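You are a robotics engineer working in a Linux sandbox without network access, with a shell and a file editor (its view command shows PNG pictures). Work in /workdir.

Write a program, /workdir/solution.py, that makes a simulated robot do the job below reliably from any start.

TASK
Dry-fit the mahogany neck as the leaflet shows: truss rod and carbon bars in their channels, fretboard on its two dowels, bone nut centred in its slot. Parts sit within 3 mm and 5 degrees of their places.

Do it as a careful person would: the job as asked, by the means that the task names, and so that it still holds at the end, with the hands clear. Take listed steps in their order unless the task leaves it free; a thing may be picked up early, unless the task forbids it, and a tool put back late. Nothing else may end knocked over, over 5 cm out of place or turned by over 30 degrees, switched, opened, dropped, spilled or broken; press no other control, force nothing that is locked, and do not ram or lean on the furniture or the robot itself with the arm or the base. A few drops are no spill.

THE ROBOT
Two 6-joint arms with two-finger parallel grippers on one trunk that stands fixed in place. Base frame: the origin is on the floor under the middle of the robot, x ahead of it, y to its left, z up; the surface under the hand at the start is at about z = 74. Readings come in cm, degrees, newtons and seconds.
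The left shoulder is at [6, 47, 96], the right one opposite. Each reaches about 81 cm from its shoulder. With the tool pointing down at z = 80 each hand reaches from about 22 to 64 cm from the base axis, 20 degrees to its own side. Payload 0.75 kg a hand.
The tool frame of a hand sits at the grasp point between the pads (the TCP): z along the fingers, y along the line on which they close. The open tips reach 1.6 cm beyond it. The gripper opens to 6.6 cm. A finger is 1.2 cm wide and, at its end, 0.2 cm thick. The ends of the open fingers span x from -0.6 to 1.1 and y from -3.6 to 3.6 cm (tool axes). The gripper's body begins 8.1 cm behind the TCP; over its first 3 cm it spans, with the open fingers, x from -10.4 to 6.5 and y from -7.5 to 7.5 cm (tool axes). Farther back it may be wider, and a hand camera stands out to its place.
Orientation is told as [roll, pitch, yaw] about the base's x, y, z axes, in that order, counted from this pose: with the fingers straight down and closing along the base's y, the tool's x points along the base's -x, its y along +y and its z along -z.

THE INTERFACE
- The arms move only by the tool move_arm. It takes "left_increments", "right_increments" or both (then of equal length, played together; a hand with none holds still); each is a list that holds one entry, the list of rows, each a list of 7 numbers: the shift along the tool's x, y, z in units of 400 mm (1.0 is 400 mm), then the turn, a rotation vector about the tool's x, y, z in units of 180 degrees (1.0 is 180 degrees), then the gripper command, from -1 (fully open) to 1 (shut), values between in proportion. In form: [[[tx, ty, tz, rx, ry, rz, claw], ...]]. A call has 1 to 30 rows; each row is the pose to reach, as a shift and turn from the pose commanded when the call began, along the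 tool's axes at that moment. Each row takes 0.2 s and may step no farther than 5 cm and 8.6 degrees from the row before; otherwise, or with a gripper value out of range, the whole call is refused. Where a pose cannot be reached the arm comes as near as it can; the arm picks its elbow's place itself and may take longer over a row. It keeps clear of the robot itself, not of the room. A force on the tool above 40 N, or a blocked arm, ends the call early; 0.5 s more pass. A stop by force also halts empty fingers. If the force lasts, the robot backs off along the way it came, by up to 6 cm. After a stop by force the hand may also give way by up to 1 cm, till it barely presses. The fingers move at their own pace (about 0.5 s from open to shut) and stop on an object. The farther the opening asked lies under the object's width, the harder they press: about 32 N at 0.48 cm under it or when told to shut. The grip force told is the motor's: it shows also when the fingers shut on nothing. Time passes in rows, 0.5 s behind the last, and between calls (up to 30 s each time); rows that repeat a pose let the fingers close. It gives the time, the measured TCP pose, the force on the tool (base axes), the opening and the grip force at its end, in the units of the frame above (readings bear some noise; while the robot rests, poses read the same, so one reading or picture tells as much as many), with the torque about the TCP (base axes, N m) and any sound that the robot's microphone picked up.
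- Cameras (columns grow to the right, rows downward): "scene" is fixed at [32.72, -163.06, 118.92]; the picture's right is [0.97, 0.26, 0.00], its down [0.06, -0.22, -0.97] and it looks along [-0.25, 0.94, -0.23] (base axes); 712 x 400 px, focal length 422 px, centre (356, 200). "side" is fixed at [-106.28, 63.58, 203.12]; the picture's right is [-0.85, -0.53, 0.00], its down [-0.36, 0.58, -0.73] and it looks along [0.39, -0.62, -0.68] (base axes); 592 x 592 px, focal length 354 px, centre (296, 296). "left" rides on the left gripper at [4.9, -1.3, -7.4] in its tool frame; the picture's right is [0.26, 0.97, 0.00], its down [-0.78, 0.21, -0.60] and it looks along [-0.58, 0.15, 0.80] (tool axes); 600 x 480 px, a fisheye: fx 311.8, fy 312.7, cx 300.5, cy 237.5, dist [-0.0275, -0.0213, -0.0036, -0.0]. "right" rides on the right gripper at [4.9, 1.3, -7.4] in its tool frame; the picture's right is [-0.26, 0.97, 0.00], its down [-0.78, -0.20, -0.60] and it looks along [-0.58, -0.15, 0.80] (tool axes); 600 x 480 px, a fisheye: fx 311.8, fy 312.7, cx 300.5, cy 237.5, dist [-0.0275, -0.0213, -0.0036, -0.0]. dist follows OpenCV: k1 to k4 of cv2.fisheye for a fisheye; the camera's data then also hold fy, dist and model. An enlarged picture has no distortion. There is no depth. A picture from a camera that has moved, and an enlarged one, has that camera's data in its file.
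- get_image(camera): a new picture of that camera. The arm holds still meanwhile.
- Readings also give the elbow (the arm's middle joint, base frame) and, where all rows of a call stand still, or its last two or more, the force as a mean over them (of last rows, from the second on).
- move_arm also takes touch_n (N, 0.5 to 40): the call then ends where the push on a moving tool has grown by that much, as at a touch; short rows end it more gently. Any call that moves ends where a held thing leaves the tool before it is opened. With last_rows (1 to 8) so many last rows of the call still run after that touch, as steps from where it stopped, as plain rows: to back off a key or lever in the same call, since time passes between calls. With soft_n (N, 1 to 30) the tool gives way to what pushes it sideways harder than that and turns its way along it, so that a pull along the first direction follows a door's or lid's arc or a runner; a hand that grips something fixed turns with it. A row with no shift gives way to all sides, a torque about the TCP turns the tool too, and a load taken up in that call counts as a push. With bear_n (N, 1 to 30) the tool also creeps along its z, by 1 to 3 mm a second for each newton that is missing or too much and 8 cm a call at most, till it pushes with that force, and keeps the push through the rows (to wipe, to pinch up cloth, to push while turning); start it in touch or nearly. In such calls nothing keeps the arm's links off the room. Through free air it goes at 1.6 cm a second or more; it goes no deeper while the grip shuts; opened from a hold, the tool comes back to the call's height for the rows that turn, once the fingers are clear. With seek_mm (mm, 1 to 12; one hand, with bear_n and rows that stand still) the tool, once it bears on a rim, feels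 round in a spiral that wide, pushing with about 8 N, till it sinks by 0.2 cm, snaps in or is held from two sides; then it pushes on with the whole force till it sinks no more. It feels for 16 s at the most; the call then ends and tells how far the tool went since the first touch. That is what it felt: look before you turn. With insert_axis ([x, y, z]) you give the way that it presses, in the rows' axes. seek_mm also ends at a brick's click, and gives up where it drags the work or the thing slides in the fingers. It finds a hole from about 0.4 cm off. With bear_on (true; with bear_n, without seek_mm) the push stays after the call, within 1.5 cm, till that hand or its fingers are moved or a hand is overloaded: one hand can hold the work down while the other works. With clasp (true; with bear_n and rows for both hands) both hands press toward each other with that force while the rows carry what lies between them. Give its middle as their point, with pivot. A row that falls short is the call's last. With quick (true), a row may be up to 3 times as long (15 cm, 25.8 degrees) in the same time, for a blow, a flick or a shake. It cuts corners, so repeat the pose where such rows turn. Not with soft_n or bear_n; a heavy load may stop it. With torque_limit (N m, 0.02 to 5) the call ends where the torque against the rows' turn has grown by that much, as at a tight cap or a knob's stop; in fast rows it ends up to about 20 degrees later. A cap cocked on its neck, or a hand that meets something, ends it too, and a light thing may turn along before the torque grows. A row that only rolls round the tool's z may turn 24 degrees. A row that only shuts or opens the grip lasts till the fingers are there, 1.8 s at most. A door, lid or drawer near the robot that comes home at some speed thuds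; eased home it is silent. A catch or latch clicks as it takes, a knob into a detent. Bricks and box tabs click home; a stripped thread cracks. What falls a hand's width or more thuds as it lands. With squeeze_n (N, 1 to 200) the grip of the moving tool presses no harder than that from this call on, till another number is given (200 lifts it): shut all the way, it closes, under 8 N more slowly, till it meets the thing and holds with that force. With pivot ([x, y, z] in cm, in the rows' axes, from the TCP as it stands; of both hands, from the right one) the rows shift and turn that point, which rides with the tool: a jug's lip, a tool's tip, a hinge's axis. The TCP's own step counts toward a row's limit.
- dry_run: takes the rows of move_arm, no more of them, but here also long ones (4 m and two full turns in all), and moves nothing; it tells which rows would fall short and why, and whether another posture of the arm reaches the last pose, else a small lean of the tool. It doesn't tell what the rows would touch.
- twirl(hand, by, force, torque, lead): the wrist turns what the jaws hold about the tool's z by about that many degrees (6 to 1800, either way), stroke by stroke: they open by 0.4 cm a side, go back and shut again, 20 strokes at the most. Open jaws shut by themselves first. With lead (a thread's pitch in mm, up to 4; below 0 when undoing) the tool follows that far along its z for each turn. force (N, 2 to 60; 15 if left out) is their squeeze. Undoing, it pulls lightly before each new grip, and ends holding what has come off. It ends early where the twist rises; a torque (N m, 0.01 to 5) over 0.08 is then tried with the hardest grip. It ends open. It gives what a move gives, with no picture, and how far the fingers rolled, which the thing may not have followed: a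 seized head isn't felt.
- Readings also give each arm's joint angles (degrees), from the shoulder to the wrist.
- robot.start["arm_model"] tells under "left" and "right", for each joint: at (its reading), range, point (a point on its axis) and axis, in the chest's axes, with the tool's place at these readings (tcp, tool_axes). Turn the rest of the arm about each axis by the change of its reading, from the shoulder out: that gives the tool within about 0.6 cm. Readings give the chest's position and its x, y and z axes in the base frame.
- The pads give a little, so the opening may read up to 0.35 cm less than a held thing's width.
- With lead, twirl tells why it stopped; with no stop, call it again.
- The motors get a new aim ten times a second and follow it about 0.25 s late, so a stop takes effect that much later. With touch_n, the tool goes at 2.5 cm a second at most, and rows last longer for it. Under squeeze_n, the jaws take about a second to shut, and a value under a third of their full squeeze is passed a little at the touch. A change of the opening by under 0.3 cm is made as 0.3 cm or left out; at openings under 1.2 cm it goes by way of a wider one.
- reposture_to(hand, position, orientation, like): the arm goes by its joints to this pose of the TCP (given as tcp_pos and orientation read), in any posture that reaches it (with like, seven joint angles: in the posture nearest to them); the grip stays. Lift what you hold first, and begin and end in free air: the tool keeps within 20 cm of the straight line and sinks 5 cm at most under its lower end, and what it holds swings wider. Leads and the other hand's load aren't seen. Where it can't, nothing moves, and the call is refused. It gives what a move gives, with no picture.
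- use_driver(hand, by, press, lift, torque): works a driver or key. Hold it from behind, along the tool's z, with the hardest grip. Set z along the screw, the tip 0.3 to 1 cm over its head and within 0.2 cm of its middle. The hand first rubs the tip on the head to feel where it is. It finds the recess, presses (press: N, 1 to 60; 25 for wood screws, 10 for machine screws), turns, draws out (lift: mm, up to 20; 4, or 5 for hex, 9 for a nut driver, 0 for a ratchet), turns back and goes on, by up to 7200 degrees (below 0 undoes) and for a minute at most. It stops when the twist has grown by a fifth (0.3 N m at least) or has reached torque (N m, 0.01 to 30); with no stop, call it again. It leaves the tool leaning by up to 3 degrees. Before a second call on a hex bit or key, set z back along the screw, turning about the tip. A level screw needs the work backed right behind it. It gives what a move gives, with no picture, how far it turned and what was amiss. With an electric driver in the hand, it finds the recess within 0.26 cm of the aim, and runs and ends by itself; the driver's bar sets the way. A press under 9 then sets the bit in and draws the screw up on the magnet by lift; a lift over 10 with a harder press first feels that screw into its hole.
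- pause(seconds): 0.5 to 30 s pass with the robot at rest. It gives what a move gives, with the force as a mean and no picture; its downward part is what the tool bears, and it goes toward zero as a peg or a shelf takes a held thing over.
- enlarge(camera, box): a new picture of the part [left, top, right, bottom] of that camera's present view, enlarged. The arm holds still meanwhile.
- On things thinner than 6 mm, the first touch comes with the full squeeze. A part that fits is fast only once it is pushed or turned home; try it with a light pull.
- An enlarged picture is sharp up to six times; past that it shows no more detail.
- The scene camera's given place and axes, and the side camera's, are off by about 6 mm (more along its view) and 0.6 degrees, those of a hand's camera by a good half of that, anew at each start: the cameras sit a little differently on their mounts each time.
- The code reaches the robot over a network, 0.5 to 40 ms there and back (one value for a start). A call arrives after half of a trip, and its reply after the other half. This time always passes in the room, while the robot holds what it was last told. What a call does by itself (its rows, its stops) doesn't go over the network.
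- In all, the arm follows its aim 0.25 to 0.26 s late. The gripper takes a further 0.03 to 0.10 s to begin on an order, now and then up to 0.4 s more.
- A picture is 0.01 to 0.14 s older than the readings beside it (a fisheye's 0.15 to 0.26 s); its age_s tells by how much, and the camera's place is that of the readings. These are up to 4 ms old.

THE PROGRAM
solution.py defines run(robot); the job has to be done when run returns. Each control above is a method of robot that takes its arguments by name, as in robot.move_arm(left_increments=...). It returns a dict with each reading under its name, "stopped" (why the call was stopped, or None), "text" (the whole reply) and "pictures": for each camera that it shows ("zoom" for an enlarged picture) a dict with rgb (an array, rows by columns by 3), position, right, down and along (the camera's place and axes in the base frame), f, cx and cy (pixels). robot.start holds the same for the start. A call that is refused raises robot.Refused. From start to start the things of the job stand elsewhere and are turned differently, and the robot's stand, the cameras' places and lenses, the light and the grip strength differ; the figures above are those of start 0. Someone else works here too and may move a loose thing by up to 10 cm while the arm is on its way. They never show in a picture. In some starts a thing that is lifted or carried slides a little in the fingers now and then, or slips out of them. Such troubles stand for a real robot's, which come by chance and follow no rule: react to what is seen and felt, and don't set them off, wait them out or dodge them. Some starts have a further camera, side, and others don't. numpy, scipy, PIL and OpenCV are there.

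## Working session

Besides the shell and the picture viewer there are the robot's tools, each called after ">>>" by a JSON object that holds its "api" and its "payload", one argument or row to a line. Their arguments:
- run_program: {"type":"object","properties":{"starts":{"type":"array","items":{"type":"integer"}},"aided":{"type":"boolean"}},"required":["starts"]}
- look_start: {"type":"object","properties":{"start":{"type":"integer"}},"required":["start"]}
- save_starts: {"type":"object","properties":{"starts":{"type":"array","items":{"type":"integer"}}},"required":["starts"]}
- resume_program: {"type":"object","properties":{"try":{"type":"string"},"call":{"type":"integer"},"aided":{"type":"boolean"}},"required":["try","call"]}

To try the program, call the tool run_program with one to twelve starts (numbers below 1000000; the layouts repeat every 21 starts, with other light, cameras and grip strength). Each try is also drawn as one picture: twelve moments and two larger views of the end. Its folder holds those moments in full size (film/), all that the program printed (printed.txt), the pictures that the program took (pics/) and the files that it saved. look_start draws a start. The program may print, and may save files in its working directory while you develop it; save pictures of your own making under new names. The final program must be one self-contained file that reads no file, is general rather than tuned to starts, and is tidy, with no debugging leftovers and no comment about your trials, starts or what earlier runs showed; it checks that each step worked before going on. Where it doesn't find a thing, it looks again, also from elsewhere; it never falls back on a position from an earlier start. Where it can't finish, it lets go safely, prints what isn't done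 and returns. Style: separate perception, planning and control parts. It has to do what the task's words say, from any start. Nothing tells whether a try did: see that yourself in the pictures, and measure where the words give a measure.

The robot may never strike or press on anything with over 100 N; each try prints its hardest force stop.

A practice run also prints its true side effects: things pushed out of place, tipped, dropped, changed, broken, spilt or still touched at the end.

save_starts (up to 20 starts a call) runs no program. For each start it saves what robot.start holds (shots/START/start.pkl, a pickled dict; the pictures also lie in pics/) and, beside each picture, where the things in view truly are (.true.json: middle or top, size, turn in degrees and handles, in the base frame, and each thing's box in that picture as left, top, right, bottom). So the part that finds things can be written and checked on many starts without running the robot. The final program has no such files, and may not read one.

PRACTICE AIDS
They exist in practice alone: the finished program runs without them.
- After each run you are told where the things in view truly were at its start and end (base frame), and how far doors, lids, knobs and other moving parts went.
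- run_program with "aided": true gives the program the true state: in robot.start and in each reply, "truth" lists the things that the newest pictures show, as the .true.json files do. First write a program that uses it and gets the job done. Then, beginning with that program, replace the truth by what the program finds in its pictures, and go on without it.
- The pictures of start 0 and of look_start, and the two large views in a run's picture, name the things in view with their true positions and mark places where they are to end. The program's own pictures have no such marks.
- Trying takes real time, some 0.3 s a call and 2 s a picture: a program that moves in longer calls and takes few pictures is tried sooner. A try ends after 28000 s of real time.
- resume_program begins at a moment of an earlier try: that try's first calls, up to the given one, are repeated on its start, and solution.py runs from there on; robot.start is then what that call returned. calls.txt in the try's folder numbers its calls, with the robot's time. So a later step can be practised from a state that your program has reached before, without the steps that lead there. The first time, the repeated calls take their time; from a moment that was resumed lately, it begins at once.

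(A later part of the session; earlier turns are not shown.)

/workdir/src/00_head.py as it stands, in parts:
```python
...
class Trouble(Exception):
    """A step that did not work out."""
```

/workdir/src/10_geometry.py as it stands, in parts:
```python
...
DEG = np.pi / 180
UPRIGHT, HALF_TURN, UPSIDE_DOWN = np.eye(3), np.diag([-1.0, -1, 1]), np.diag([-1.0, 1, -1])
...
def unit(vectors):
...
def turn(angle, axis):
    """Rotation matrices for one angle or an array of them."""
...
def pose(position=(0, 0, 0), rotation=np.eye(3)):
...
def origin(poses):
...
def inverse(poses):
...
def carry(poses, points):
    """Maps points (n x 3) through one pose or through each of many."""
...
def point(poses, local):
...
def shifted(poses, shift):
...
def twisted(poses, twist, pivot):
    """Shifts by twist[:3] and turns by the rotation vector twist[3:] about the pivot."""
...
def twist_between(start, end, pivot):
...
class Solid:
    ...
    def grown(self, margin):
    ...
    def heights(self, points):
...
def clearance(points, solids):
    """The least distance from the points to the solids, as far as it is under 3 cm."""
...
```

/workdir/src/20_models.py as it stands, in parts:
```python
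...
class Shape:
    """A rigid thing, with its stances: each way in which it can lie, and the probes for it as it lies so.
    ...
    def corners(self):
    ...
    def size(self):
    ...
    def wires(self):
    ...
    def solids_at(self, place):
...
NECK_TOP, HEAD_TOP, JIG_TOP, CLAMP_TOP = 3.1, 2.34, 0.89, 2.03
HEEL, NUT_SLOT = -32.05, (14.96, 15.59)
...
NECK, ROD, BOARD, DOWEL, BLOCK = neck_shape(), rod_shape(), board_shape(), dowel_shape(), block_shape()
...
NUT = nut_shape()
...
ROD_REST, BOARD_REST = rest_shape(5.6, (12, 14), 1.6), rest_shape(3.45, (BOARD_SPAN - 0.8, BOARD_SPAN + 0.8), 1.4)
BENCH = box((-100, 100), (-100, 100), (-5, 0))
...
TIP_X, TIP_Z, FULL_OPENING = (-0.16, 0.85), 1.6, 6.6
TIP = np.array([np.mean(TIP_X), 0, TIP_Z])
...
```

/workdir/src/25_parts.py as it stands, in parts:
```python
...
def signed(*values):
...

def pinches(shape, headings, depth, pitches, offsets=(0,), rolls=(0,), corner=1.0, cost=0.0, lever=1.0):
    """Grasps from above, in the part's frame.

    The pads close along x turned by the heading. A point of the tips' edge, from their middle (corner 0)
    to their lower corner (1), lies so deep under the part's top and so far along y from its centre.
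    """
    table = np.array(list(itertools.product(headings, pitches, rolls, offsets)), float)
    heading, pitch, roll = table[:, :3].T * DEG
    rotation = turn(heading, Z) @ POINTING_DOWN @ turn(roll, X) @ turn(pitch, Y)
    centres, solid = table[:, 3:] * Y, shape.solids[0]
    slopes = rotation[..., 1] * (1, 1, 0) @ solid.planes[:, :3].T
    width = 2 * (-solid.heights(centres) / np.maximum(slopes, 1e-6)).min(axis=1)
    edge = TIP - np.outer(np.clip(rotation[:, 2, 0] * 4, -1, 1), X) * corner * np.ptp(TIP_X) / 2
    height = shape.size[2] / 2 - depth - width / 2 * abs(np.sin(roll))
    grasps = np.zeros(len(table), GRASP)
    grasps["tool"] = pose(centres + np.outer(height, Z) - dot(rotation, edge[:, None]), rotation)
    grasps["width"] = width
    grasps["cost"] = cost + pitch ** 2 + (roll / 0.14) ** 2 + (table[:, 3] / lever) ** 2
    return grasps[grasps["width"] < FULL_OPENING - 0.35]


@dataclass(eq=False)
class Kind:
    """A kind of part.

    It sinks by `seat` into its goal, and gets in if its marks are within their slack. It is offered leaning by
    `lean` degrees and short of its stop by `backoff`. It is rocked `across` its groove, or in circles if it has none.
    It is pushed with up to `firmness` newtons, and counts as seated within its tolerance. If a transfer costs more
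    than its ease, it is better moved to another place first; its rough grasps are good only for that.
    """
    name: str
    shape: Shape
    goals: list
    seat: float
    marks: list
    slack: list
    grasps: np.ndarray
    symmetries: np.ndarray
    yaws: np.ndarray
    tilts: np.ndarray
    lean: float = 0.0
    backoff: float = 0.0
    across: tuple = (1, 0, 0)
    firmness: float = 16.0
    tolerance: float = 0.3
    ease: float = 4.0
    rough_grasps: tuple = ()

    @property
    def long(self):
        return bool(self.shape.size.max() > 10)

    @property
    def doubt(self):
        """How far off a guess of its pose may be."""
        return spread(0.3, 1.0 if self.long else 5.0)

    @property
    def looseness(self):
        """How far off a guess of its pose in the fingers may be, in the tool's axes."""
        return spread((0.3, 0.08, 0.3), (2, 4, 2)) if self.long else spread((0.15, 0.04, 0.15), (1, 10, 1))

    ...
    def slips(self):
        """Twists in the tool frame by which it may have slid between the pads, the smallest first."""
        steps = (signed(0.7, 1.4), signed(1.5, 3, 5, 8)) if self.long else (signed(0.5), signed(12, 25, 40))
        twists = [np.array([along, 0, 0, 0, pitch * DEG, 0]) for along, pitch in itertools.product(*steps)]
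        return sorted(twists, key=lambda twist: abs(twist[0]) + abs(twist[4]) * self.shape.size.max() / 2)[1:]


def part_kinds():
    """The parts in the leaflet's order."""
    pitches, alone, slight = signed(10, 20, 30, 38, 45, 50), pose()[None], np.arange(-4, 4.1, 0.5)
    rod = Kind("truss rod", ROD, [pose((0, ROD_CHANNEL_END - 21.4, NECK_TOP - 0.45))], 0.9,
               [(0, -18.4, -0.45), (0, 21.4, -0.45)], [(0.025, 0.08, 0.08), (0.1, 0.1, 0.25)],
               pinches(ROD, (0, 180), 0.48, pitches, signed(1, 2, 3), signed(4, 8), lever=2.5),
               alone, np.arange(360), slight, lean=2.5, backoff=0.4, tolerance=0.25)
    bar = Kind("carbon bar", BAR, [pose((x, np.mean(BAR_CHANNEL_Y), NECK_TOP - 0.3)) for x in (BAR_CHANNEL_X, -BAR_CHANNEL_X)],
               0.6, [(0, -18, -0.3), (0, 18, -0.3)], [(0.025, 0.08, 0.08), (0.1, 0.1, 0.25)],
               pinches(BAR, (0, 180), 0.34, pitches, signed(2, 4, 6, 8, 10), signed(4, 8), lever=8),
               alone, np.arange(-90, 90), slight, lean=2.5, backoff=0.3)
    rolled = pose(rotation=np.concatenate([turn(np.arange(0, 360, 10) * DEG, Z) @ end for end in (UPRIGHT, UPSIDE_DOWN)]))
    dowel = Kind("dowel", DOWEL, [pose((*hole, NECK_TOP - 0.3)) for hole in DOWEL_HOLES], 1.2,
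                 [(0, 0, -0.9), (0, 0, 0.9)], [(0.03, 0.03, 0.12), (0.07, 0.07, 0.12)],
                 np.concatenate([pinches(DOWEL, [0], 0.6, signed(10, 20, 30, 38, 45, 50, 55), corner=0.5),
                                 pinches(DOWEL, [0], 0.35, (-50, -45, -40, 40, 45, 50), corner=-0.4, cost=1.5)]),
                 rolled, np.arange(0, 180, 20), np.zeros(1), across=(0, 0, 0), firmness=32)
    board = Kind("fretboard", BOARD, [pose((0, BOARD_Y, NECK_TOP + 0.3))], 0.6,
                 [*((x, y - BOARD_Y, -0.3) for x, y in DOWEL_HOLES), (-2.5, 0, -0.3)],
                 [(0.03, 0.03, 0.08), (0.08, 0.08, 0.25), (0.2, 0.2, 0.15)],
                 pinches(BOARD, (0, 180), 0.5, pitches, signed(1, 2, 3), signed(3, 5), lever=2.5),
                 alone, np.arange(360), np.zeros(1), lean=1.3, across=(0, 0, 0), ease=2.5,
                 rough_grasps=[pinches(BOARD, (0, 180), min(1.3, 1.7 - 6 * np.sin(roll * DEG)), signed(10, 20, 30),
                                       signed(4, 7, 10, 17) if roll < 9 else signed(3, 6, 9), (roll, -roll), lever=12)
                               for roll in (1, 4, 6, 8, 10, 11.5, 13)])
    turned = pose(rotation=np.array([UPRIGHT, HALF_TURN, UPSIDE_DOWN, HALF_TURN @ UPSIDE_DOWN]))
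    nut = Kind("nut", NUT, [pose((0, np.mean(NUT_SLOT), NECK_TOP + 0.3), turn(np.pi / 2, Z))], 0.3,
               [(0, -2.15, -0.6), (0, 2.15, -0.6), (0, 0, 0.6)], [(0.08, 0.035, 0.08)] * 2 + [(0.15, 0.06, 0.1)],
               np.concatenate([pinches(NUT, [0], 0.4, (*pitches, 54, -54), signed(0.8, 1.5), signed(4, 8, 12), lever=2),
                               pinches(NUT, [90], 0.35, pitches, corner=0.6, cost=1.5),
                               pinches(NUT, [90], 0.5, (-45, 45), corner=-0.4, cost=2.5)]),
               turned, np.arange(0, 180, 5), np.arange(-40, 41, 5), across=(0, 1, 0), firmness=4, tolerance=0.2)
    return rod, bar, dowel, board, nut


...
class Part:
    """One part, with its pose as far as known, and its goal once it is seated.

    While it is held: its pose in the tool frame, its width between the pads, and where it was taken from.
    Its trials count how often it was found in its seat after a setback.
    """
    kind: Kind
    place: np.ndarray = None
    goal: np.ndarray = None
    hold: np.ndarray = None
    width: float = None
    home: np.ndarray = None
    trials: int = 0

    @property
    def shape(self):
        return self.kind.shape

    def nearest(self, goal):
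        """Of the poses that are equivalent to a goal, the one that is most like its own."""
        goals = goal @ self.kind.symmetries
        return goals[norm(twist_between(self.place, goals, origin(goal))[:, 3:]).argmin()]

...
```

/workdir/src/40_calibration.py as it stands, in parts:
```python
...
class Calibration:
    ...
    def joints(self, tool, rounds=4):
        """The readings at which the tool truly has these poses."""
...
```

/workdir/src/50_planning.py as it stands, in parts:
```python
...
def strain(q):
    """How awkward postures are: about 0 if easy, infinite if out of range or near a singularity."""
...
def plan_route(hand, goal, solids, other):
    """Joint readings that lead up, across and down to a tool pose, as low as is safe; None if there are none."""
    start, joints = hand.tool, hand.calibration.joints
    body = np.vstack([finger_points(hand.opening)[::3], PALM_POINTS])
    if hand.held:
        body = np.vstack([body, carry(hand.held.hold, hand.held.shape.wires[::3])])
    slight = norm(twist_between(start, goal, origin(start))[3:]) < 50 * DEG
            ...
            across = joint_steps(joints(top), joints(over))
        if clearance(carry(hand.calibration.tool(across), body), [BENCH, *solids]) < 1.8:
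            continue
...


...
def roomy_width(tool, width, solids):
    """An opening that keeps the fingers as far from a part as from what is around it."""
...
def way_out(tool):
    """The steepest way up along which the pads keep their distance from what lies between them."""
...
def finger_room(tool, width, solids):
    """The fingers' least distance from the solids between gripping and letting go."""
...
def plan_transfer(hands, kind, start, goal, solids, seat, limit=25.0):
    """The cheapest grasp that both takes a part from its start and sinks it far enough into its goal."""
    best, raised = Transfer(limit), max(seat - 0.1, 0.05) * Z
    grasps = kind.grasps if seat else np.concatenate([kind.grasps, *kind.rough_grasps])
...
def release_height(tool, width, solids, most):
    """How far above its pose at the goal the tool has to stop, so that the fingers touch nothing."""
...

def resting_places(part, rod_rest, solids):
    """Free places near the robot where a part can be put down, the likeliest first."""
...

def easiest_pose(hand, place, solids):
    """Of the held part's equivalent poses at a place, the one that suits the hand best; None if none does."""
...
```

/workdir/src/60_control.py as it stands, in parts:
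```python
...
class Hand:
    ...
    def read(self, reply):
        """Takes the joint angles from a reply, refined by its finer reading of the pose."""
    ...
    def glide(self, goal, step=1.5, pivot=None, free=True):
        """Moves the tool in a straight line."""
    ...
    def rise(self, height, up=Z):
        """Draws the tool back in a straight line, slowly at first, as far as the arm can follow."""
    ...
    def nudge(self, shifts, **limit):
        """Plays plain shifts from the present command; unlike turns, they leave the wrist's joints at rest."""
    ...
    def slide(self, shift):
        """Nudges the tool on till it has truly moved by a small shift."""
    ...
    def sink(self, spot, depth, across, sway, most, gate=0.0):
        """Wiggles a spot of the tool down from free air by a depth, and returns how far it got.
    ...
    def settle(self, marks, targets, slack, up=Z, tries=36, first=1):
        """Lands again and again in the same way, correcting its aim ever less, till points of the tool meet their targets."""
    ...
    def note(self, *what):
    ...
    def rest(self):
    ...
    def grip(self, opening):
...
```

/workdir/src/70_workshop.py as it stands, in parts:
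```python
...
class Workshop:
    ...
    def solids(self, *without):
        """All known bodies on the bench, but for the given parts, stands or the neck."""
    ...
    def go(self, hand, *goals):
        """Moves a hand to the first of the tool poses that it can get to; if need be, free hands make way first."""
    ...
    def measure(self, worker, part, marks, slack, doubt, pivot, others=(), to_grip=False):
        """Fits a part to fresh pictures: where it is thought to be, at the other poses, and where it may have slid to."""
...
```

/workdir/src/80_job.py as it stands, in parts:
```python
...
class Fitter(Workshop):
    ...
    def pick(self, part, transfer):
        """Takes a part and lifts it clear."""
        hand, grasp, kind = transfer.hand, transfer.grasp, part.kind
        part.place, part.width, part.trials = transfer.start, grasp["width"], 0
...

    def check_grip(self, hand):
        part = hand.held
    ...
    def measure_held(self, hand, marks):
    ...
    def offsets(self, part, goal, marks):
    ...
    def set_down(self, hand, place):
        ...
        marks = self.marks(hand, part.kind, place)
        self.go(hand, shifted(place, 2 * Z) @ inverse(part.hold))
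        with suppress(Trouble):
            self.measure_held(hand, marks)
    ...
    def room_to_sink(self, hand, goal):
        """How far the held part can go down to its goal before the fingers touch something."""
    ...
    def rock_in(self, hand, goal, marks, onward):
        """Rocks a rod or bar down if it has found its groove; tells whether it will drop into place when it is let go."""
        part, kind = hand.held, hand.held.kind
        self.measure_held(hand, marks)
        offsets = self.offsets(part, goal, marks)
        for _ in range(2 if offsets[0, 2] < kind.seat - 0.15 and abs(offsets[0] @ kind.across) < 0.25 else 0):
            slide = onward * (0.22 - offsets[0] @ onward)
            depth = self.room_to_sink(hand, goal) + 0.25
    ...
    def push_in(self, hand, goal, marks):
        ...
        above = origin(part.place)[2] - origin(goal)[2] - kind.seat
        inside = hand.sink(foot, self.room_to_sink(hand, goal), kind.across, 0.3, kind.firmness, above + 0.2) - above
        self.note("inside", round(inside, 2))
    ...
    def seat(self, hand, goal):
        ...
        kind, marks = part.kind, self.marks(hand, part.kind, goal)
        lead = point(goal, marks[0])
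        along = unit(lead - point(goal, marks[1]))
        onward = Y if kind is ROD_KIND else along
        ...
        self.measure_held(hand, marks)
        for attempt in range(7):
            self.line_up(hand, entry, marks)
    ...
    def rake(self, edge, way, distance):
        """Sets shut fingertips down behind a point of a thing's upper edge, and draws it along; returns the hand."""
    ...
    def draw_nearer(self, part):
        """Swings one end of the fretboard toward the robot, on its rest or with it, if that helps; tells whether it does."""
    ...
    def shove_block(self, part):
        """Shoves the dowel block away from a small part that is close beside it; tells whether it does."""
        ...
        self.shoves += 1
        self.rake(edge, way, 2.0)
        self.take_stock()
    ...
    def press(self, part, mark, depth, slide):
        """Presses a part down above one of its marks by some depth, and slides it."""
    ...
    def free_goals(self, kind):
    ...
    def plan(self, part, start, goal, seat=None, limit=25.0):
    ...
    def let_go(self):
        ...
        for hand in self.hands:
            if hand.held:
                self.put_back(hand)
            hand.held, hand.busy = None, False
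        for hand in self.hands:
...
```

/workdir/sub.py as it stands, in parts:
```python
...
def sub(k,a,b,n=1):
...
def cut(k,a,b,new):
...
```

```bash
cd /workdir; python3 - <<'E'
import pickle,glob,numpy as np
np.set_printoptions(precision=2,suppress=True)
fs=sorted(glob.glob('runs/037_start65/dbg/state_*.pkl'),key=lambda f:int(f.split('_')[-1][:-4]))
last=None
for f in fs:
    S=pickle.load(open(f,'rb'));b=S['stands'][1];t=(b[:3,3].round(1).tolist(),round(np.degrees(np.arctan2(b[1,0],b[0,0])),1))
    if t!=last:print(f,t)
    last=t
E
grep -E 'found nut|plan (nut|fret)|measure (nut|fret)|Setb|HALT' runs/037_start65/out.txt | sed -E 's/^\[ *([0-9]+) (c[0-9]+) [0-9]+s\]/\1 \2/; s/sup ([^/]*)[^(]*/\1 /; s/([[ (-])0\./\1./g; s/measure /m /' | cut -c1-170 | head -22
```

```text
runs/037_start65/dbg/state_136.pkl ([-14.3, -5.6, 0.0], np.float64(6.9))
runs/037_start65/dbg/state_1193.pkl ([-12.1, -4.9, -0.0], np.float64(3.6))
runs/037_start65/dbg/state_1563.pkl ([-12.0, -5.0, 0.0], np.float64(3.7))
35 c117 found nut (-16.50 -4.02 .70) y19.3 p-.4 r-.9
190 c670 m fretboard .86 (9.17 -8.45 1.78) y-1.8 p0.2 r0.2 d [.09 .06 .13][.1 -.8 1] w 6.60 T[9.2 -8.4 1.7] y-2 t0
191 c670 plan fretboard right cost 2.6 tip [-.02 -6.53 -.88] z [.1 .34 -.93] y [.99 0 .1] q [9 67 37 20 67 94] [18 31 111 35 33 71] to (-14.30 -5.63 1.90) y6.9
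195 c685 m fretboard .89 (9.21 -8.41 1.68) y-1.9 p0.0 r0.3 d [.04 .04 -.1][-.1 .1 -.1] w 6.30 T[9.2 -8.4 1.7] y-2 t0
200 c707 m fretboard .88 (-14.80 -5.84 3.58) y7.1 p-1.4 r-.1 d [-.19 -.06 -.16][-1.2 0 .3] w 5.18 T[-14.7 -5.9 3.5] y7 t1
201 c714 plan fretboard right cost .4 tip [0 0 -.2] z [0 0 -1] y [1 0 0] q [35 36 94 -1 49 119] [24 55 54 -1 71 115] to (.00 -8.54 3.40) y-.0
205 c730 m fretboard .91 (-14.46 -5.52 2.03) y6.3 p-.0 r0.1 d [-.16 .12 .13][0 0 -.6] w 6.58 T[-14.4 -5.5 1.9] y6 t0
210 c757 m fretboard .86 (-.41 -8.47 5.47) y-.2 p-.7 r1.0 d [-.1 -.07 .03][.4 .2 .1] w 4.97 T[-.3 -8.5 5.5] y0 t1
214 c773 m fretboard .88 (-.24 -8.54 4.43) y0.1 p-.4 r-.9 d [.02 .01 .02][.6 -.4 0] w 4.97 T[-.2 -8.5 4.4] y0 t1
219 c790 m fretboard .87 (-.21 -8.46 3.72) y-.2 p-.7 r-1.1 d [0 0 .02][.7 -.1 -.1] w 4.97 T[-.2 -8.5 3.7] y0 t1
224 c804 m fretboard .87 (-.11 -8.48 3.42) y0.2 p-.0 r-.9 d [0 .01 .01][.9 .1 .1] w 4.97 T[-.1 -8.5 3.4] y0 t1
229 c819 m fretboard .85 (-.06 -8.46 3.45) y0.0 p0.0 r0.2 d [-.06 .08 .05][0 .2 0] w 6.07 T[-.1 -8.5 3.4] y0 t0
231 c819 plan nut right cost 3.9 tip [0 1.18 .59] z [0 -.77 -.64] y [1 0 0] q [16 43 100 61 60 -137] [54 67 43 -54 50 84] to (.00 15.28 3.40) y90.0
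235 c833 m nut .78 (-16.41 -3.97 .66) y-160.8 p-.0 r3.9 d [.08 .05 -.04][1.3 -2.7 -.1] w 1.51 T[-16.4 -4 .6] y199 t0
240 c856 m nut .76 (-.01 15.02 4.45) y89.8 p0.5 r2.2 d [-.1 -.02 .04][-1 .4 0] w .37 T[-.1 15.1 4.4] y90 t2
244 c869 m nut .76 (.12 15.37 4.45) y90.1 p-.7 r0.0 d [.02 .02 0][-.2 -.3 .6] w .37 T[0 15.4 4.4] y90 t1
250 c888 m nut .81 (.15 15.30 3.64) y90.1 p-.5 r-.0 d [-.01 .01 -.01][.1 .2 .2] w .37 T[.1 15.3 3.6] y90 t1
255 c904 m nut .79 (.05 15.45 4.41) y89.6 p-.7 r-1.2 d [.02 0 -.01][.1 -.1 -.1] w .37 T[0 15.5 4.4] y89 t2
261 c926 m nut .79 (.17 15.26 3.64) y89.5 p-.6 r-.9 d [-.02 -.01 -.02][-.3 .2 -.2] w .37 T[.1 15.3 3.6] y90 t2
266 c942 m nut .71 (.08 15.35 4.45) y90.0 p-1.2 r-1.5 d [.02 -.01 .02][.3 -.4 .1] w .37 T[0 15.4 4.4] y90 t3
272 c966 m nut .84 (.05 15.39 4.40) y89.6 p-.1 r-1.4 d [-.01 0 -.02][.2 .7 -.3] w .37 T[0 15.4 4.3] y90 t3
278 c996 m nut .74 (.03 15.30 4.40) y89.6 p-.5 r-1.2 d [0 -.02 -.03][.1 .4 -.2] w .37 T[-.1 15.3 4.4] y90 t3
```

```bash
cd /workdir; cat sub.py; cat > /tmp/e1.py <<'E'
from sub import *
# ---- parts
sub('25','''@dataclass(eq=False)
class Kind:''','''def lying_pinches(shape, headings, depth):
    """Grasps from above for a small part that has fallen over."""
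    fallen = pose(rotation=shape.stances[1][0])
    grasps = pinches(Shape(shape.solids_at(fallen), shape.edges), headings, depth, signed(15, 30, 42, 52), rolls=signed(4))
    grasps["tool"] = inverse(fallen) @ grasps["tool"]
    return grasps


@dataclass(eq=False)
class Kind:''')
cut('25','    It sinks by `seat`','    """\n    name: str','''    It sinks by `seat` into its goal, and gets in if its marks are within their slack. It is offered leaning by
    `lean` degrees and short of its stop by `backoff`; the stop lies `onward`, or else at the end that goes in first.
    If it has flat sides, the pads turn it flush with them, and it may go in rolled by one of its `cants`.
    It is rocked `across` its groove, or in circles if it has none. It is pushed with up to `firmness` newtons, and
    counts as seated within its tolerance. If a transfer costs more than its ease, it is better moved to another
    place first; its rough grasps are good only for that.
''')
sub('25','''    backoff: float = 0.0
''','''    backoff: float = 0.0
    onward: np.ndarray = None
    cants: tuple = (0,)
''')
sub('25','''        steps = (signed(0.7, 1.4), signed(1.5, 3, 5, 8)) if self.long else (signed(0.5), signed(12, 25, 40))
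        twists = [np.array([along, 0, 0, 0, pitch * DEG, 0]) for along, pitch in itertools.product(*steps)]
        return sorted(twists, key=lambda twist: abs(twist[0]) + abs(twist[4]) * self.shape.size.max() / 2)[1:]
''','''        steps = (signed(0.7, 1.4), signed(1.5, 3, 5, 8)) if self.long else (signed(0.5), signed(12, 25, 40))
        twists = [np.array([along, 0, 0, 0, pitch * DEG, 0]) for along, pitch in itertools.product(*steps)]
        return sorted(twists, key=lambda twist: abs(twist[0]) + abs(twist[4]) * self.shape.size.max() / 2)[1:]
''')
sub('25','lean=2.5, backoff=0.4, tolerance=0.25)','lean=2.5, backoff=0.4, onward=Y, cants=signed(4, 8), tolerance=0.25)')
sub('25','lean=2.5, backoff=0.3)','lean=2.5, backoff=0.3, cants=signed(4, 8))')
sub('25','''across=(0, 0, 0), firmness=32)''','''across=(0, 0, 0), firmness=32,
                 rough_grasps=[lying_pinches(DOWEL, [0], 0.46)])''')
sub('25','pinches(NUT, [0], 0.4, (*pitches','pinches(NUT, [0], 0.32, (*pitches')
sub('25','pinches(NUT, [90], 0.5, (-45, 45), corner=-0.4, cost=2.5)]),','pinches(NUT, [90], 0.4, (-50, -45, -40, 40, 45, 50), corner=-0.62, cost=4)]),')
sub('25','''np.arange(-40, 41, 5), across=(0, 1, 0), firmness=4, tolerance=0.2)''','''np.arange(-40, 41, 5), backoff=0.2, onward=-Y, cants=signed(4, 8, 12),
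               across=(0, 1, 0), firmness=4, tolerance=0.2, rough_grasps=[lying_pinches(NUT, (0, 90), 0.38)])''')
sub('25','''    Its trials count how often it was found in its seat after a setback.
''','''    Its trials count how often it was found in its seat after a setback. It is to be gripped higher than usual by its lift.
''')
sub('25','''    trials: int = 0
''','''    trials: int = 0
    lift: float = 0.0
''')
sub('25','''    def nearest(self, goal):''','''    @property
    def fallen(self):
        return not self.kind.long and abs(self.place[2, 2]) < 0.5

    def nearest(self, goal):''')
# ---- planning
cut('50','def resting_places(','def easiest_pose','''def resting_places(part, rod_rest, solids, attitude=UPRIGHT):
    """Free places near the robot where a part can be put down, the likeliest first."""
    shape, places = part.shape, []
    height = -(shape.corners @ attitude[2]).min()
    if not part.kind.long:
        spots = sorted(itertools.product(range(-20, -7, 3), range(-28, 29, 4)), key=lambda spot: abs(spot[1] - 12))
        places = [pose((*spot, height), turn(yaw * DEG, Z) @ attitude) for spot in spots for yaw in (90, 45, 135, 0)]
    elif rod_rest is not None:
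        rotation = UPRIGHT if rod_rest[1, 1] > 0 else HALF_TURN
        places = [rod_rest @ pose((x, y, ROD_REST.size[2] + height), rotation) for y in signed(4) for x in signed(2.5, 1.3)]
    points, least = np.vstack([shape.wires * (share, 1, 1) for share in (0.2, 0.6, 1)]), 0.1 if part.kind.long else 2.5
    free = (place for place in places if clearance(carry(shifted(place, 0.15 * Z), points), solids) > least)
    return list(itertools.islice(free, 40))


def flush_hold(hold):
    """A part's pose in the tool frame once the pads have turned its sides flush with them."""
    normal = hold[:3, abs(hold[1, :3]).argmax()]
    return twisted(hold, np.r_[0 * Z, np.cross(normal, Y) * np.sign(normal[1])], TIP)


def entry_pose(hand, goal, marks, onward):
    """Where the held part is offered to its goal: canted no more than the arm needs."""
    part = hand.held
    kind, lead = part.kind, point(goal, marks[0])
    along, cants = unit(lead - point(goal, marks[1])), np.array(kind.cants) * DEG
    shift, lean = kind.seat * Z - kind.backoff * onward, np.cross(Z, along) * kind.lean * DEG
    entries = np.array([twisted(goal, np.r_[shift, lean + cant * along], lead) for cant in cants])
    return entries[(strain(hand.calibration.joints(entries @ inverse(part.hold))) + (cants / 0.14) ** 2).argmin()]


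''')
# ---- job
cut('80','        hand, grasp, kind = transfer.hand','    def check_grip','''        hand, kind, grasp = transfer.hand, part.kind, shifted(transfer.grasp["tool"], part.lift * Z)
        part.place, part.width, part.trials = transfer.start, transfer.grasp["width"], 0
        up = way_out(part.place @ grasp)
        self.go(hand, shifted(part.place @ grasp, 3.5 * up))
        hand.busy = True
        hand.grip(roomy_width(part.place @ grasp, part.width, self.solids(part)))
        marks = point(grasp, TIP) + np.outer((0, 0.2, -0.2), kind.shape.axis * kind.shape.size)
        slack = [(0.06, 0.06, 0.04), (0.1, 0.2, 0.1), (0.1, 0.2, 0.1)]
        self.measure(hand, part, marks, slack, kind.doubt, origin(part.place), to_grip=True)
        tool = part.place @ grasp
        if finger_room(tool, part.width, self.solids(part)) < -0.1:
            raise Trouble(f"there is no room to grip the {kind.name}")
        tips = np.array([(x, side * hand.opening / 2, TIP_Z) for x in TIP_X for side in (-1, 1)])
        above = 0.9 + part.width * abs(tool[2, 1])
        hand.glide(shifted(tool, above * up))
        hand.settle(tips, carry(tool, tips) + above * up, np.full(tips.shape, 0.1), up)
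        hand.nudge(np.outer(np.linspace(0, -above, 5)[1:], up))
        hand.settle(tips, carry(tool, tips), np.tile((0.08, 0.08, 0.05), (4, 1)), up, first=0)
        slip = twist_between(inverse(grasp), inverse(hand.tool) @ part.place, TIP) * (1, 0, 1, 0, 1, 0)
        hand.grip(0)
        hold = twisted(inverse(grasp), slip, TIP)
        hand.held, part.hold, part.home = part, flush_hold(hold) if any(kind.cants) else hold, part.place
        self.note("gripped", hand, part)
        self.check_grip(hand)
        hand.rise(2.5 + part.overhang, up)
        self.check_grip(hand)

''')
sub('25','''    def nearest(self, goal):''','''    @property
    def overhang(self):
        """How far its far end may droop while it is held off its middle."""
        return 0.15 * max(0.0, abs(point(inverse(self.hold), TIP) @ self.shape.axis) - 3) * (self.kind is BOARD_KIND)

    def nearest(self, goal):''')
sub('50','''[BENCH, *solids]) < 1.8:''','''[BENCH, *solids]) < margin:''')
sub('50','''    if hand.held:
        body = np.vstack([body, carry(hand.held.hold, hand.held.shape.wires[::3])])
''','''    margin = 1.8
    if hand.held:
        body, margin = np.vstack([body, carry(hand.held.hold, hand.held.shape.wires[::3])]), margin + hand.held.overhang
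''')
sub('80','''        self.go(hand, shifted(place, 2 * Z) @ inverse(part.hold))
''','''        self.go(hand, shifted(place, (2 + part.overhang) * Z) @ inverse(part.hold))
''')
sub('80','''        part, kind = hand.held, hand.held.kind
        part.place = hand.tool @ part.hold
        foot =''','''        part, kind = hand.held, hand.held.kind
        if kind.backoff:
            hand.slide(kind.backoff * kind.onward)
        part.place = hand.tool @ part.hold
        foot =''')
sub('80','hand.sink(foot, self.room_to_sink(hand, goal), kind.across','hand.sink(foot, self.room_to_sink(hand, goal) + 0.1 * (kind is NUT_KIND), kind.across')
cut('80','        lead = point(goal, marks[0])\n','        for attempt in range(7):','''        onward = unit(point(goal, marks[0]) - point(goal, marks[1])) if kind.onward is None else kind.onward
        self.go(hand, shifted(entry_pose(hand, goal, marks, onward), 1.5 * Z) @ inverse(part.hold))
        self.measure_held(hand, marks)
        entry = entry_pose(hand, goal, marks, onward)
        if not kind.long:
            room = kind.seat - release_height(shifted(entry, -kind.seat * Z) @ inverse(part.hold), part.width, self.solids(part), 1)
            self.note("room", round(room, 2))
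            if room < 0.08:
                part.lift = min(0.2, part.lift + 0.1)
                raise Trouble(f"the {kind.name} is gripped too low")
''')
E
python3 - <<'E'
import sys;sys.path.insert(0,'/workdir')
print(open('/workdir/sub.py').read()[:0])
E
```

```text
import glob
def F(k):return glob.glob(f'/workdir/src/{k}*')[0] if k[0].isdigit() else '/workdir/'+k
def sub(k,a,b,n=1):
    f=F(k);s=open(f).read();assert a in s,(f,a);open(f,'w').write(s.replace(a,b,n))
def cut(k,a,b,new):
    "replace from marker a up to (not including) marker b; b=None -> end"
    f=F(k);s=open(f).read();i=s.index(a);j=len(s) if b is None else s.index(b,i+1);open(f,'w').write(s[:i]+new+s[j:])
def add(k,new):open(F(k),'a').write(new)
```

```bash
cd /workdir; python3 - <<'E'
s=open('/tmp/e1.py').read()
s=s.replace('''            room = kind.seat - release_height(shifted(entry, -kind.seat * Z) @ inverse(part.hold), part.width, self.solids(part), 1)
''','''            lowest = shifted(entry, kind.backoff * onward - kind.seat * Z) @ inverse(part.hold)
            room = kind.seat - release_height(lowest, part.width, self.solids(part), 1)
''')
s+='''
cut('25','        steps = (signed(0.7, 1.4)','\\n\\ndef part_kinds',"""        steps = (signed(0.7, 1.4), signed(1.5, 3, 5, 8)) if self.long else (signed(0.5), signed(12, 25, 40))
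        twists = [np.array([along, 0, 0, 0, pitch * DEG, yaw * DEG])
                  for along, pitch, yaw in itertools.product(*steps, signed(2, 4) if self is BOARD_KIND else (0,))]
        return sorted(twists, key=lambda twist: abs(twist[0]) + abs(twist[3:]).sum() * self.shape.size.max() / 2)[1:]
""")
cut('80','            if heights.min() < -0.3 or','    def stand_by',"""            astray = abs(offsets - slid * along)[:, :2].max()
            if heights.min() < -0.3 or astray > (0.9 if kind is NUT_KIND else 0.45) or abs(slid) > 1.5:
                break
            if heights.max() < 0.18 and abs(offsets[:, :2]).max() < kind.tolerance:
                part.goal = goal
                return
            if extra is None:
                break
            if kind is NUT_KIND and offsets[:, 1].max() > 0.17:
                hand = self.straighten(part)
            else:
                slide = -slid * along * (abs(slid) > 0.15)
                hand = self.press(part, marks[heights[:2].argmax()], max(0, heights[:2].max()) + extra, slide)
        raise Trouble(f"the {kind.name} is not seated")

""")
sub('80','    def confirm(self',\'\'\'    def straighten(self, nut):
        """Pushes a nut that leans, or stands beside its slot, back against the fretboard's end; returns the hand."""
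        face = carry(nut.place, nut.shape.corners)[:, 1].max()
        return self.rake(np.array([origin(nut.place)[0], face, NECK_TOP + 0.85]), -Y, face - NUT_SLOT[1] + 0.2)

    def confirm(self\'\'\')
cut('80','    def relay(self','                transfer = self.plan(part, part.place, place, seat=0)',\'\'\'    def places_for(self, part, attitude=UPRIGHT):
        """Free places for a part. A long one keeps away from the small ones."""
        small = [other for other in self.parts if part.kind.long and not other.kind.long and other.place is not None]
        solids = self.solids(part) + [solid.grown(0.8) for other in small for solid in other.shape.solids_at(other.place)]
        return resting_places(part, self.stands.get(ROD_REST), solids, attitude)

    def relay(self, part, goals, limit=25.0, attitude=UPRIGHT):
        """Moves a part to a place from which a goal costs less than the limit; tells whether there was one."""
        for place in self.places_for(part, attitude):
            if any(self.plan(part, place, goal, limit=limit).hand for goal in goals):
\'\'\')
sub('80','self.relay(small, small.kind.goals, 25)','self.relay(small, small.kind.goals)')
cut('80','        if transfer.cost > kind.ease:','        self.note("plan", part, transfer)\\n        if not',"""        if transfer.cost > kind.ease and self.ease(part, goals, transfer.cost):
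            return
""")
sub('80','    def advance(self',\'\'\'    def ease(self, part, goals, cost):
        """Does something that makes it easier to fetch a part; tells whether there was anything."""
        if part.kind is BOARD_KIND and self.draw_nearer(part):
            return True
        if self.relay(part, goals, min(25, cost - 1.5)):
            return True
        if part.fallen and np.isinf(cost) and self.relay(part, self.places_for(part)[:8], attitude=part.shape.stances[1][0]):
            return True
        return not part.kind.long and self.shove_block(part)

    def advance(self\'\'\')
sub('80','by clearing it of small parts, or by a relay."""','by clearing it of small parts, or by moving it."""')
cut('80','        places = (easiest_pose(hand','        with suppress(Trouble):\\n            hand.rest()',"""        free = self.places_for(part)
        places = (easiest_pose(hand, place, solids) for place in ((part.home, *free) if part.kind.long else (*free, part.home)))
""")
sub('80','"""Frees a hand: its part goes back to where it was, or else to any free place."""','"""Frees a hand: its part goes back to where it was, or to a free place."""')
sub('80',"""                    while self.free_goals(kind):
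                        self.advance(kind)
""","""                    self.fit_all(kind)
""")
sub('80','    def put_back(self',\'\'\'    def fit_all(self, kind):
        for _ in range(10):
            if not self.free_goals(kind):
                return
            self.advance(kind)
        raise Trouble(f"the {kind.name} does not get nearer to its seat")

    def put_back(self\'\'\')
'''
exec(s)
E
sed -n '/def seat/,/def poise/p' src/80_job.py; export OPENBLAS_NUM_THREADS=1; sed -n 90,120p mock.py; nproc
```

```text
    def seat(self, hand, goal):
        """Offers the held part to its seat, one end first if it is long, till it is so far in that it can be let go."""
        part = hand.held
        kind, marks = part.kind, self.marks(hand, part.kind, goal)
        onward = unit(point(goal, marks[0]) - point(goal, marks[1])) if kind.onward is None else kind.onward
        self.go(hand, shifted(entry_pose(hand, goal, marks, onward), 1.5 * Z) @ inverse(part.hold))
        self.measure_held(hand, marks)
        entry = entry_pose(hand, goal, marks, onward)
        if not kind.long:
            lowest = shifted(entry, kind.backoff * onward - kind.seat * Z) @ inverse(part.hold)
            room = kind.seat - release_height(lowest, part.width, self.solids(part), 1)
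            self.note("room", round(room, 2))
            if room < 0.08:
                part.lift = min(0.2, part.lift + 0.1)
                raise Trouble(f"the {kind.name} is gripped too low")
        for attempt in range(7):
            self.line_up(hand, entry, marks)
            if kind.long:
                aside, shifts = feeling(kind.across, attempt)
                self.hover(hand, shifted(entry, aside), marks, 0.15, 1)
                self.offsets(Part(kind, hand.tool @ part.hold), entry, marks)
                hand.nudge(shifts)
                done = self.thread_on(hand, goal, marks) if kind is BOARD_KIND else self.rock_in(hand, goal, marks, onward)
            else:
                self.hover(hand, shifted(entry, scatter(kind.across, attempt)), marks, 0.2, 1)
                self.offsets(Part(kind, hand.tool @ part.hold), entry, marks)
                done = self.push_in(hand, goal, marks)
            if done:
                return self.release(hand)
            hand.nudge(wiggle(kind.across, -1.0, 0.15)[1::2])
            hand.rise(kind.seat)
        raise Trouble(f"the {kind.name} does not go in")

    def poise(self, tools, opening, solids, room=-1.0, onward=0 * Z):
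        if kind not in('look','land','measure','offsets','sunk','gripped','found'):_n0(self,kind,*a)
    Workshop.note=_note;Hand.note=_note
_run(R)
print('MOCK',ST,'calls',R.calls,'pics',R.pics,'t %.0f'%R.t,'seated',[int(any(norm(origin(g)-origin(p))<.01 for g in k.goals)) for k,p in R.things])
2
```

```bash
cd /workdir; export OPENBLAS_NUM_THREADS=1; python3 - <<'E'
from sub import *
sub('80','def ease(self, part','def make_easier(self, part');sub('80','self.ease(part, goals','self.make_easier(part, goals')
E
mkdir -p /tmp/m; seq 0 20 | xargs -P2 -I{} sh -c 'timeout 250 python3 mock.py {} quiet > /tmp/m/{}.txt 2>&1' & sleep 570; tail -qn1 /tmp/m/*.txt | cut -c1-150
```

```text
MOCK 0 calls 304 pics 268 t 708 seated [1, 1, 1, 1, 1, 1, 1]
MOCK 1 calls 370 pics 303 t 853 seated [1, 1, 1, 1, 1, 1, 1]
MOCK 10 calls 310 pics 264 t 757 seated [1, 1, 1, 1, 1, 1, 1]
MOCK 11 calls 332 pics 284 t 785 seated [1, 1, 1, 1, 1, 1, 1]
MOCK 12 calls 329 pics 279 t 788 seated [1, 1, 1, 1, 1, 1, 1]
MOCK 13 calls 301 pics 263 t 723 seated [1, 1, 1, 1, 1, 1, 1]
MOCK 14 calls 332 pics 278 t 814 seated [1, 1, 1, 1, 1, 1, 1]
MOCK 15 calls 328 pics 294 t 771 seated [1, 1, 1, 1, 1, 1, 1]
MOCK 16 calls 352 pics 292 t 804 seated [1, 1, 1, 1, 1, 1, 1]
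MOCK 17 calls 332 pics 299 t 783 seated [1, 1, 1, 1, 1, 1, 1]
MOCK 18 calls 301 pics 267 t 702 seated [1, 1, 1, 1, 1, 1, 1]
MOCK 19 calls 304 pics 276 t 693 seated [1, 1, 1, 1, 1, 1, 1]
MOCK 2 calls 232 pics 214 t 538 seated [1, 1, 1, 1, 1, 0, 0]
MOCK 20 calls 296 pics 270 t 706 seated [1, 1, 1, 1, 1, 1, 1]
MOCK 3 calls 300 pics 279 t 709 seated [1, 1, 1, 1, 1, 1, 1]
MOCK 4 calls 342 pics 308 t 769 seated [1, 1, 1, 1, 1, 1, 1]
MOCK 5 calls 331 pics 302 t 778 seated [1, 1, 1, 1, 1, 1, 1]
MOCK 6 calls 389 pics 307 t 927 seated [1, 1, 1, 1, 1, 1, 1]
MOCK 7 calls 232 pics 203 t 564 seated [1, 1, 1, 1, 1, 0, 0]
MOCK 8 calls 323 pics 277 t 750 seated [1, 1, 1, 1, 1, 1, 1]
MOCK 9 calls 340 pics 289 t 795 seated [1, 1, 1, 1, 1, 1, 1]
```

```bash
cd /workdir; grep -E 'plan (fret|nut)|Setb|RAKE|PULL' /tmp/m/2.txt | cut -c1-170; for i in $(seq 0 20); do echo "L$i $(grep -E 'room|Setb|RAKE|PULL' /tmp/m/$i.txt | sed -E 's/^\[[^]]*\] //' | tr '\n' ';' | cut -c1-100) $(grep -E 'plan nut' /tmp/m/$i.txt | sed -E 's/^.*plan nut //; s/ q .*//; s/([[ (-])0\./\1./g' | tr '\n' ';')"; done | cut -c1-230
```

```text
RAKE 1.3 right
[ 12 c0 12s] plan fretboard NONE
Setback: the fretboard is out of reach.
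[ 13 c0 13s] plan fretboard NONE
Setback: the fretboard is out of reach.
[ 14 c0 15s] plan fretboard NONE
Setback: the fretboard is out of reach.
L0 room 1.14;room 1.02;room 0.24; left cost 1.8 tip [-.02 .44 .51] z [.06 .5 -.86] y [1 0 .07];
L1 room 1.14;room 0.99;RAKE 3.2 left;Setback: there is no way for the left hand.;room 0.3; left cost 2.3 tip [.28 0 .35] z [.34 0 -.94] y [0 1 0];
L2 room 0.99;room 0.99;RAKE 1.3 right;Setback: the fretboard is out of reach.;Setback: the fretboard is 
L3 room 1.11;room 1.02;room 0.24; right cost 1.2 tip [0 -.44 .53] z [0 -.5 -.87] y [1 0 0];
L4 room 1.11;room 0.99;PULL 6.9 right;RAKE 1.0 right;room 0.24; left cost 1.7 tip [-.02 .44 .51] z [.06 .5 -.86] y [1 0 .07];
L5 room 0.99;room 0.99;RAKE 2.8 right;room 0.09; right cost 3.6 tip [.02 -1.1 .57] z [-.05 .62 -.79] y [1 0 -.07];
L6 room 1.17;room 0.99;RAKE 1.6 right;Setback: there is no way for the right hand.;room 0.24; left cost 1.0 tip [0 .44 .53] z [0 .5 -.87] y [1 0 0];left cost .5 tip [0 0 .28] z [0 0 -1] y [1 0 0];
L7 room 1.11;room 0.99;Setback: the fretboard is out of reach.;Setback: the fretboard is out of reach.; 
L8 room 1.08;room 1.02;RAKE 3.1 right;room 0.24; left cost 2.3 tip [-.02 .44 .51] z [.06 .5 -.86] y [1 0 .07];
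L9 room 1.08;room 1.02;RAKE 2.9 right;room 0.24; right cost .3 tip [0 0 .28] z [0 0 -1] y [1 0 0];right cost 1.8 tip [0 -.4 .59] z [0 -.62 -.79] y [1 0 0];
L10 room 1.17;room 1.02;room 0.24; right cost 1.7 tip [0 -.36 .53] z [0 .5 -.87] y [1 0 0];
L11 room 1.02;room 1.11;room 0.21; right cost .7 tip [0 .35 .34] z [0 .17 -.98] y [1 0 0];
L12 room 1.14;room 1.08;room 0.24; right cost .4 tip [0 .35 .34] z [0 .17 -.98] y [1 0 0];right cost 1.1 tip [0 .47 .45] z [0 .34 -.94] y [1 0 0];
L13 room 1.14;room 1.17;room 0.24; left cost 1.7 tip [0 .36 .53] z [0 -.5 -.87] y [1 0 0];
L14 room 1.11;room 1.02;room 0.24; right cost 1.2 tip [0 -1.03 .45] z [0 .34 -.94] y [1 0 0];right cost 1.1 tip [0 .47 .45] z [0 .34 -.94] y [1 0 0];
L15 room 1.17;room 1.02;RAKE 3.2 right;room 0.24; right cost .8 tip [0 -.8 .28] z [0 0 -1] y [1 0 0];right cost 1.0 tip [0 .47 .45] z [0 .34 -.94] y [1 0 0];
L16 room 1.14;room 1.02;RAKE 3.0 right;RAKE 2.0 left;room 0.24; right cost 3.1 tip [.02 .4 .57] z [-.05 -.62 -.79] y [1 0 -.07];
L17 room 1.11;room 0.99;RAKE 2.0 right;room 0.09; right cost 3.2 tip [.02 -.44 .62] z [-.05 .71 -.71] y [1 0 -.07];
L18 room 1.11;room 1.02;room 0.24; right cost 2.9 tip [0 -.5 .69] z [0 .81 -.59] y [1 0 0];
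L19 room 1.14;room 0.99;RAKE 2.1 right;room 0.24; left cost 1.0 tip [0 .47 .45] z [0 .34 -.94] y [1 0 0];
L20 room 1.11;room 1.02;room 0.27; left cost 2.4 tip [-.02 -.36 .51] z [.06 .5 -.86] y [1 0 .07];
```

```bash
cd /workdir; grep -E 'plan fret|NOWAY' /tmp/m/1.txt /tmp/m/6.txt | cut -c1-250; grep -E 'plan' /tmp/m/7.txt | cut -c1-170 | head -7
```

```text
/tmp/m/1.txt:[ 13 c0 20s] plan fretboard left cost 3.0 tip [0 16.53 -0.87] z [0.02 -0.34 -0.94] y [-1 0 -0.02] q [-17 60 52 -21 61 -103] [-38 38 96 -27 37 -103] to (-12.90 -9.10 1.90) y-4.0
/tmp/m/1.txt:[ 13 c0 21s] NOWAY left q [ -17.   55.   52.  -20.   66. -105.] other [ 19. -27. 127.  -0.  79.  19.] [[-38.0, 33.0, 96.0, -24.0, 42.0, -106.0]] [-11.71   8.26   6.45]
/tmp/m/1.txt:[ 13 c0 21s] NOWAY left q [ -17.   54.   51.  -20.   67. -106.] other [ 19. -27. 127.  -0.  79.  19.] [[-17.0, 56.0, 51.0, -20.0, 65.0, -105.0]] [ 8.34 19.15  6.25]
/tmp/m/1.txt:[ 13 c0 21s] NOWAY left q [ -17.   53.   50.  -19.   69. -107.] other [ 19. -27. 127.   0.  79.  19.] [[-38.0, 33.0, 96.0, -24.0, 42.0, -106.0]] [-11.71   8.26   6.45]
/tmp/m/1.txt:[ 13 c0 21s] NOWAY left q [ -17.   52.   49.  -19.   71. -107.] other [ 19. -27. 127.  -0.  79.  19.] [[-36.0, 36.0, 90.0, -23.0, 45.0, -106.0]] [-9.22  8.08  6.45]
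/tmp/m/1.txt:[ 13 c0 21s] NOWAY left q [ -17.   51.   48.  -19.   73. -108.] other [ 19. -27. 127.  -0.  79.  19.] [[-37.0, 35.0, 93.0, -24.0, 43.0, -106.0]] [-10.42   8.17   6.45]
/tmp/m/1.txt:[ 14 c0 22s] plan fretboard right cost 1.1 tip [0 -0.53 -0.03] z [0 0.34 -0.94] y [1 0 0] q [48 39 91 21 35 126] [37 62 41 18 65 121] to (0.00 -8.54 3.40) y-0.0
/tmp/m/6.txt:[ 13 c0 13s] plan fretboard right cost 3.7 tip [0 -16.53 -0.88] z [0.02 0.34 -0.94] y [-1 0 -0.02] q [21 66 38 19 67 -70] [31 30 112 33 31 -86] to (-13.20 -7.84 1.90) y-1.0
/tmp/m/6.txt:[ 13 c0 14s] NOWAY right q [ 22.  62.  38.  18.  71. -68.] other [-19. -27. 127.   0.  80. -19.] [[31.0, 24.0, 111.0, 29.0, 36.0, -80.0]] [-13.52 -24.59   6.67]
/tmp/m/6.txt:[ 14 c0 15s] plan fretboard right cost 4.1 tip [0 -16.53 -0.88] z [-0.02 0.34 -0.94] y [1 0 -0.02] q [21 68 35 20 70 110] [30 31 111 34 33 94] to (-13.20 -7.84 1.90) y-1.0
/tmp/m/6.txt:[ 15 c0 16s] plan fretboard right cost 1.1 tip [0 0.44 0.05] z [0 0.5 -0.87] y [1 0 0] q [45 42 89 40 33 105] [35 59 50 30 56 111] to (0.00 -8.54 3.40) y-0.0
[  1 c0 0s] plan truss rod right cost 1.0 tip [0 0.34 0.02] z [0.07 0.17 -0.98] y [1 0 0.07] q [24 47 74 10 53 104] [17 61 43 9 69 104] to (0.00 -10.38 2.65) y-0.0
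[  2 c0 2s] plan carbon bar right cost 1.0 tip [0 -1.53 0.13] z [0 0.34 -0.94] y [1 0 0] q [21 35 99 29 43 86] [14 60 48 21 69 97] to (-1.15 -8.56 2.80) y-0.0
[  4 c0 5s] plan carbon bar right cost 1.6 tip [-0.01 -1.53 0.11] z [0.07 0.34 -0.94] y [1 0 0.07] q [20 39 92 27 43 86] [14 62 42 20 68 97] to (1.15 -8.56 2.80) y-0.0
[  6 c0 7s] plan dowel right cost 0.4 tip [0 -0.17 0.33] z [0 -0.17 -0.98] y [1 0 0] q [33 39 91 -9 43 45] [2 52 60 -1 58 3] to (1.25 -29.21 2.80) y90.0
[  9 c0 8s] plan dowel right cost 2.5 tip [0 -0.18 0.48] z [0 -0.71 -0.71] y [1 0 0] q [41 57 67 58 36 -88] [37 68 40 5 28 -6] to (1.25 13.15 2.80) y130.0
[ 12 c0 11s] plan fretboard NONE
[ 13 c0 13s] plan fretboard NONE
```

```bash
cd /workdir; export OPENBLAS_NUM_THREADS=1; python3 - <<'E'
from sub import *
sub('50','[BENCH, *solids]) < margin:','[BENCH, *solids]) < 1.8:')
cut('50','    margin = 1.8\n','    slight =','''    if hand.held:
        wires = carry(hand.held.hold, hand.held.shape.wires[::3])
        body = np.vstack([body, wires, wires - hand.held.overhang * start[2, :3]])
''')
cut('80','        """Free places for a part.','        return resting_places(','''        """Free places for a part. On the rod's rest it keeps away from small parts that stand higher than that."""
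        small = [solid for other in self.parts if not other.kind.long and other.place is not None
                 for solid in other.shape.solids_at(other.place) if solid.corners[:, 2].max() > ROD_REST.size[2] - 0.1]
        solids = self.solids(part) + [solid.grown(0.8) for solid in small if part.kind.long]
''')
sub('80','self.rake(edge, way, 2.0)','self.rake(edge + 0.12 * Z, way, 2.0)')
sub('50','max(seat - 0.1, 0.05) * Z','max(seat - (0.1 if kind.long else 0.18), 0.05) * Z')
cut('50','def flush_hold(','def entry_pose','''def flush_hold(hold, shape):
    """A part's pose in the tool frame once the pads have tipped it flush with them."""
    normal, foot = hold[:3, abs(hold[1, :3]).argmax()], point(hold, -Z * shape.size[2] / 2)
    return twisted(hold, np.r_[0 * Z, np.cross(normal, Y) * np.sign(normal[1])], foot)


''')
sub('80','flush_hold(hold) if','flush_hold(hold, kind.shape) if')
sub('25','corner=1.0, cost=0.0, lever=1.0):','corner=1.0, cost=0.0, lever=1.0, tipping=False):')
sub('25','''    to their lower corner (1), lies so deep under the part's top and so far along y from its centre.
''','''    to their lower corner (1), lies so deep under the part's top and so far along y from its centre.
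    If the part tips between rolled pads, they are centred on it as it then stands.
''')
cut('25','    height = shape.size[2] / 2 - depth','    grasps = np.zeros','''    height = shape.size[2] / 2 - depth - width / 2 * abs(np.sin(roll)) * (not tipping)
    centres = centres - tipping * (shape.size[2] - depth) * rotation[:, 2:, 1] * rotation[..., 1] * (1, 1, 0)
''')
sub('25','signed(4, 8), lever=2.5)','signed(4, 8), lever=2.5, tipping=True)')
sub('25','signed(4, 8), lever=8)','signed(4, 8), lever=8, tipping=True)')
sub('25','signed(4, 8, 12), lever=2)','signed(4, 8, 12), lever=2, tipping=True)')
E
cat > /tmp/t.py <<'E'
import glob
for _f in sorted(glob.glob('/workdir/src/*.py')):exec(compile(open(_f).read(),_f,'exec'))
np.set_printoptions(precision=3,suppress=True)
for g in pinches(NUT,[0],.32,(0,30),(0,),(0,8,-8),tipping=True):
    h=flush_hold(inverse(g['tool']),NUT)
    print(point(g['tool'],TIP),g['tool'][:3,1],'centre y in tool',h[1,3],h[1,:3])
E
python3 /tmp/t.py
```

```text
[0.   0.   0.28] [1. 0. 0.] centre y in tool 0.0 [1. 0. 0.]
[0.121 0.    0.28 ] [ 0.99   0.    -0.139] centre y in tool 0.002100241646589285 [ 1.  0. -0.]
[-0.121  0.     0.28 ] [0.99  0.    0.139] centre y in tool -0.002100241646589285 [1. 0. 0.]
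[0.    0.437 0.533] [1. 0. 0.] centre y in tool 0.0 [1. 0. 0.]
[0.156 0.437 0.53 ] [ 0.99   0.    -0.139] centre y in tool 0.0021002416465893403 [ 1. -0. -0.]
[-0.156  0.437  0.53 ] [0.99  0.    0.139] centre y in tool -0.0021002416465893403 [1. 0. 0.]
```

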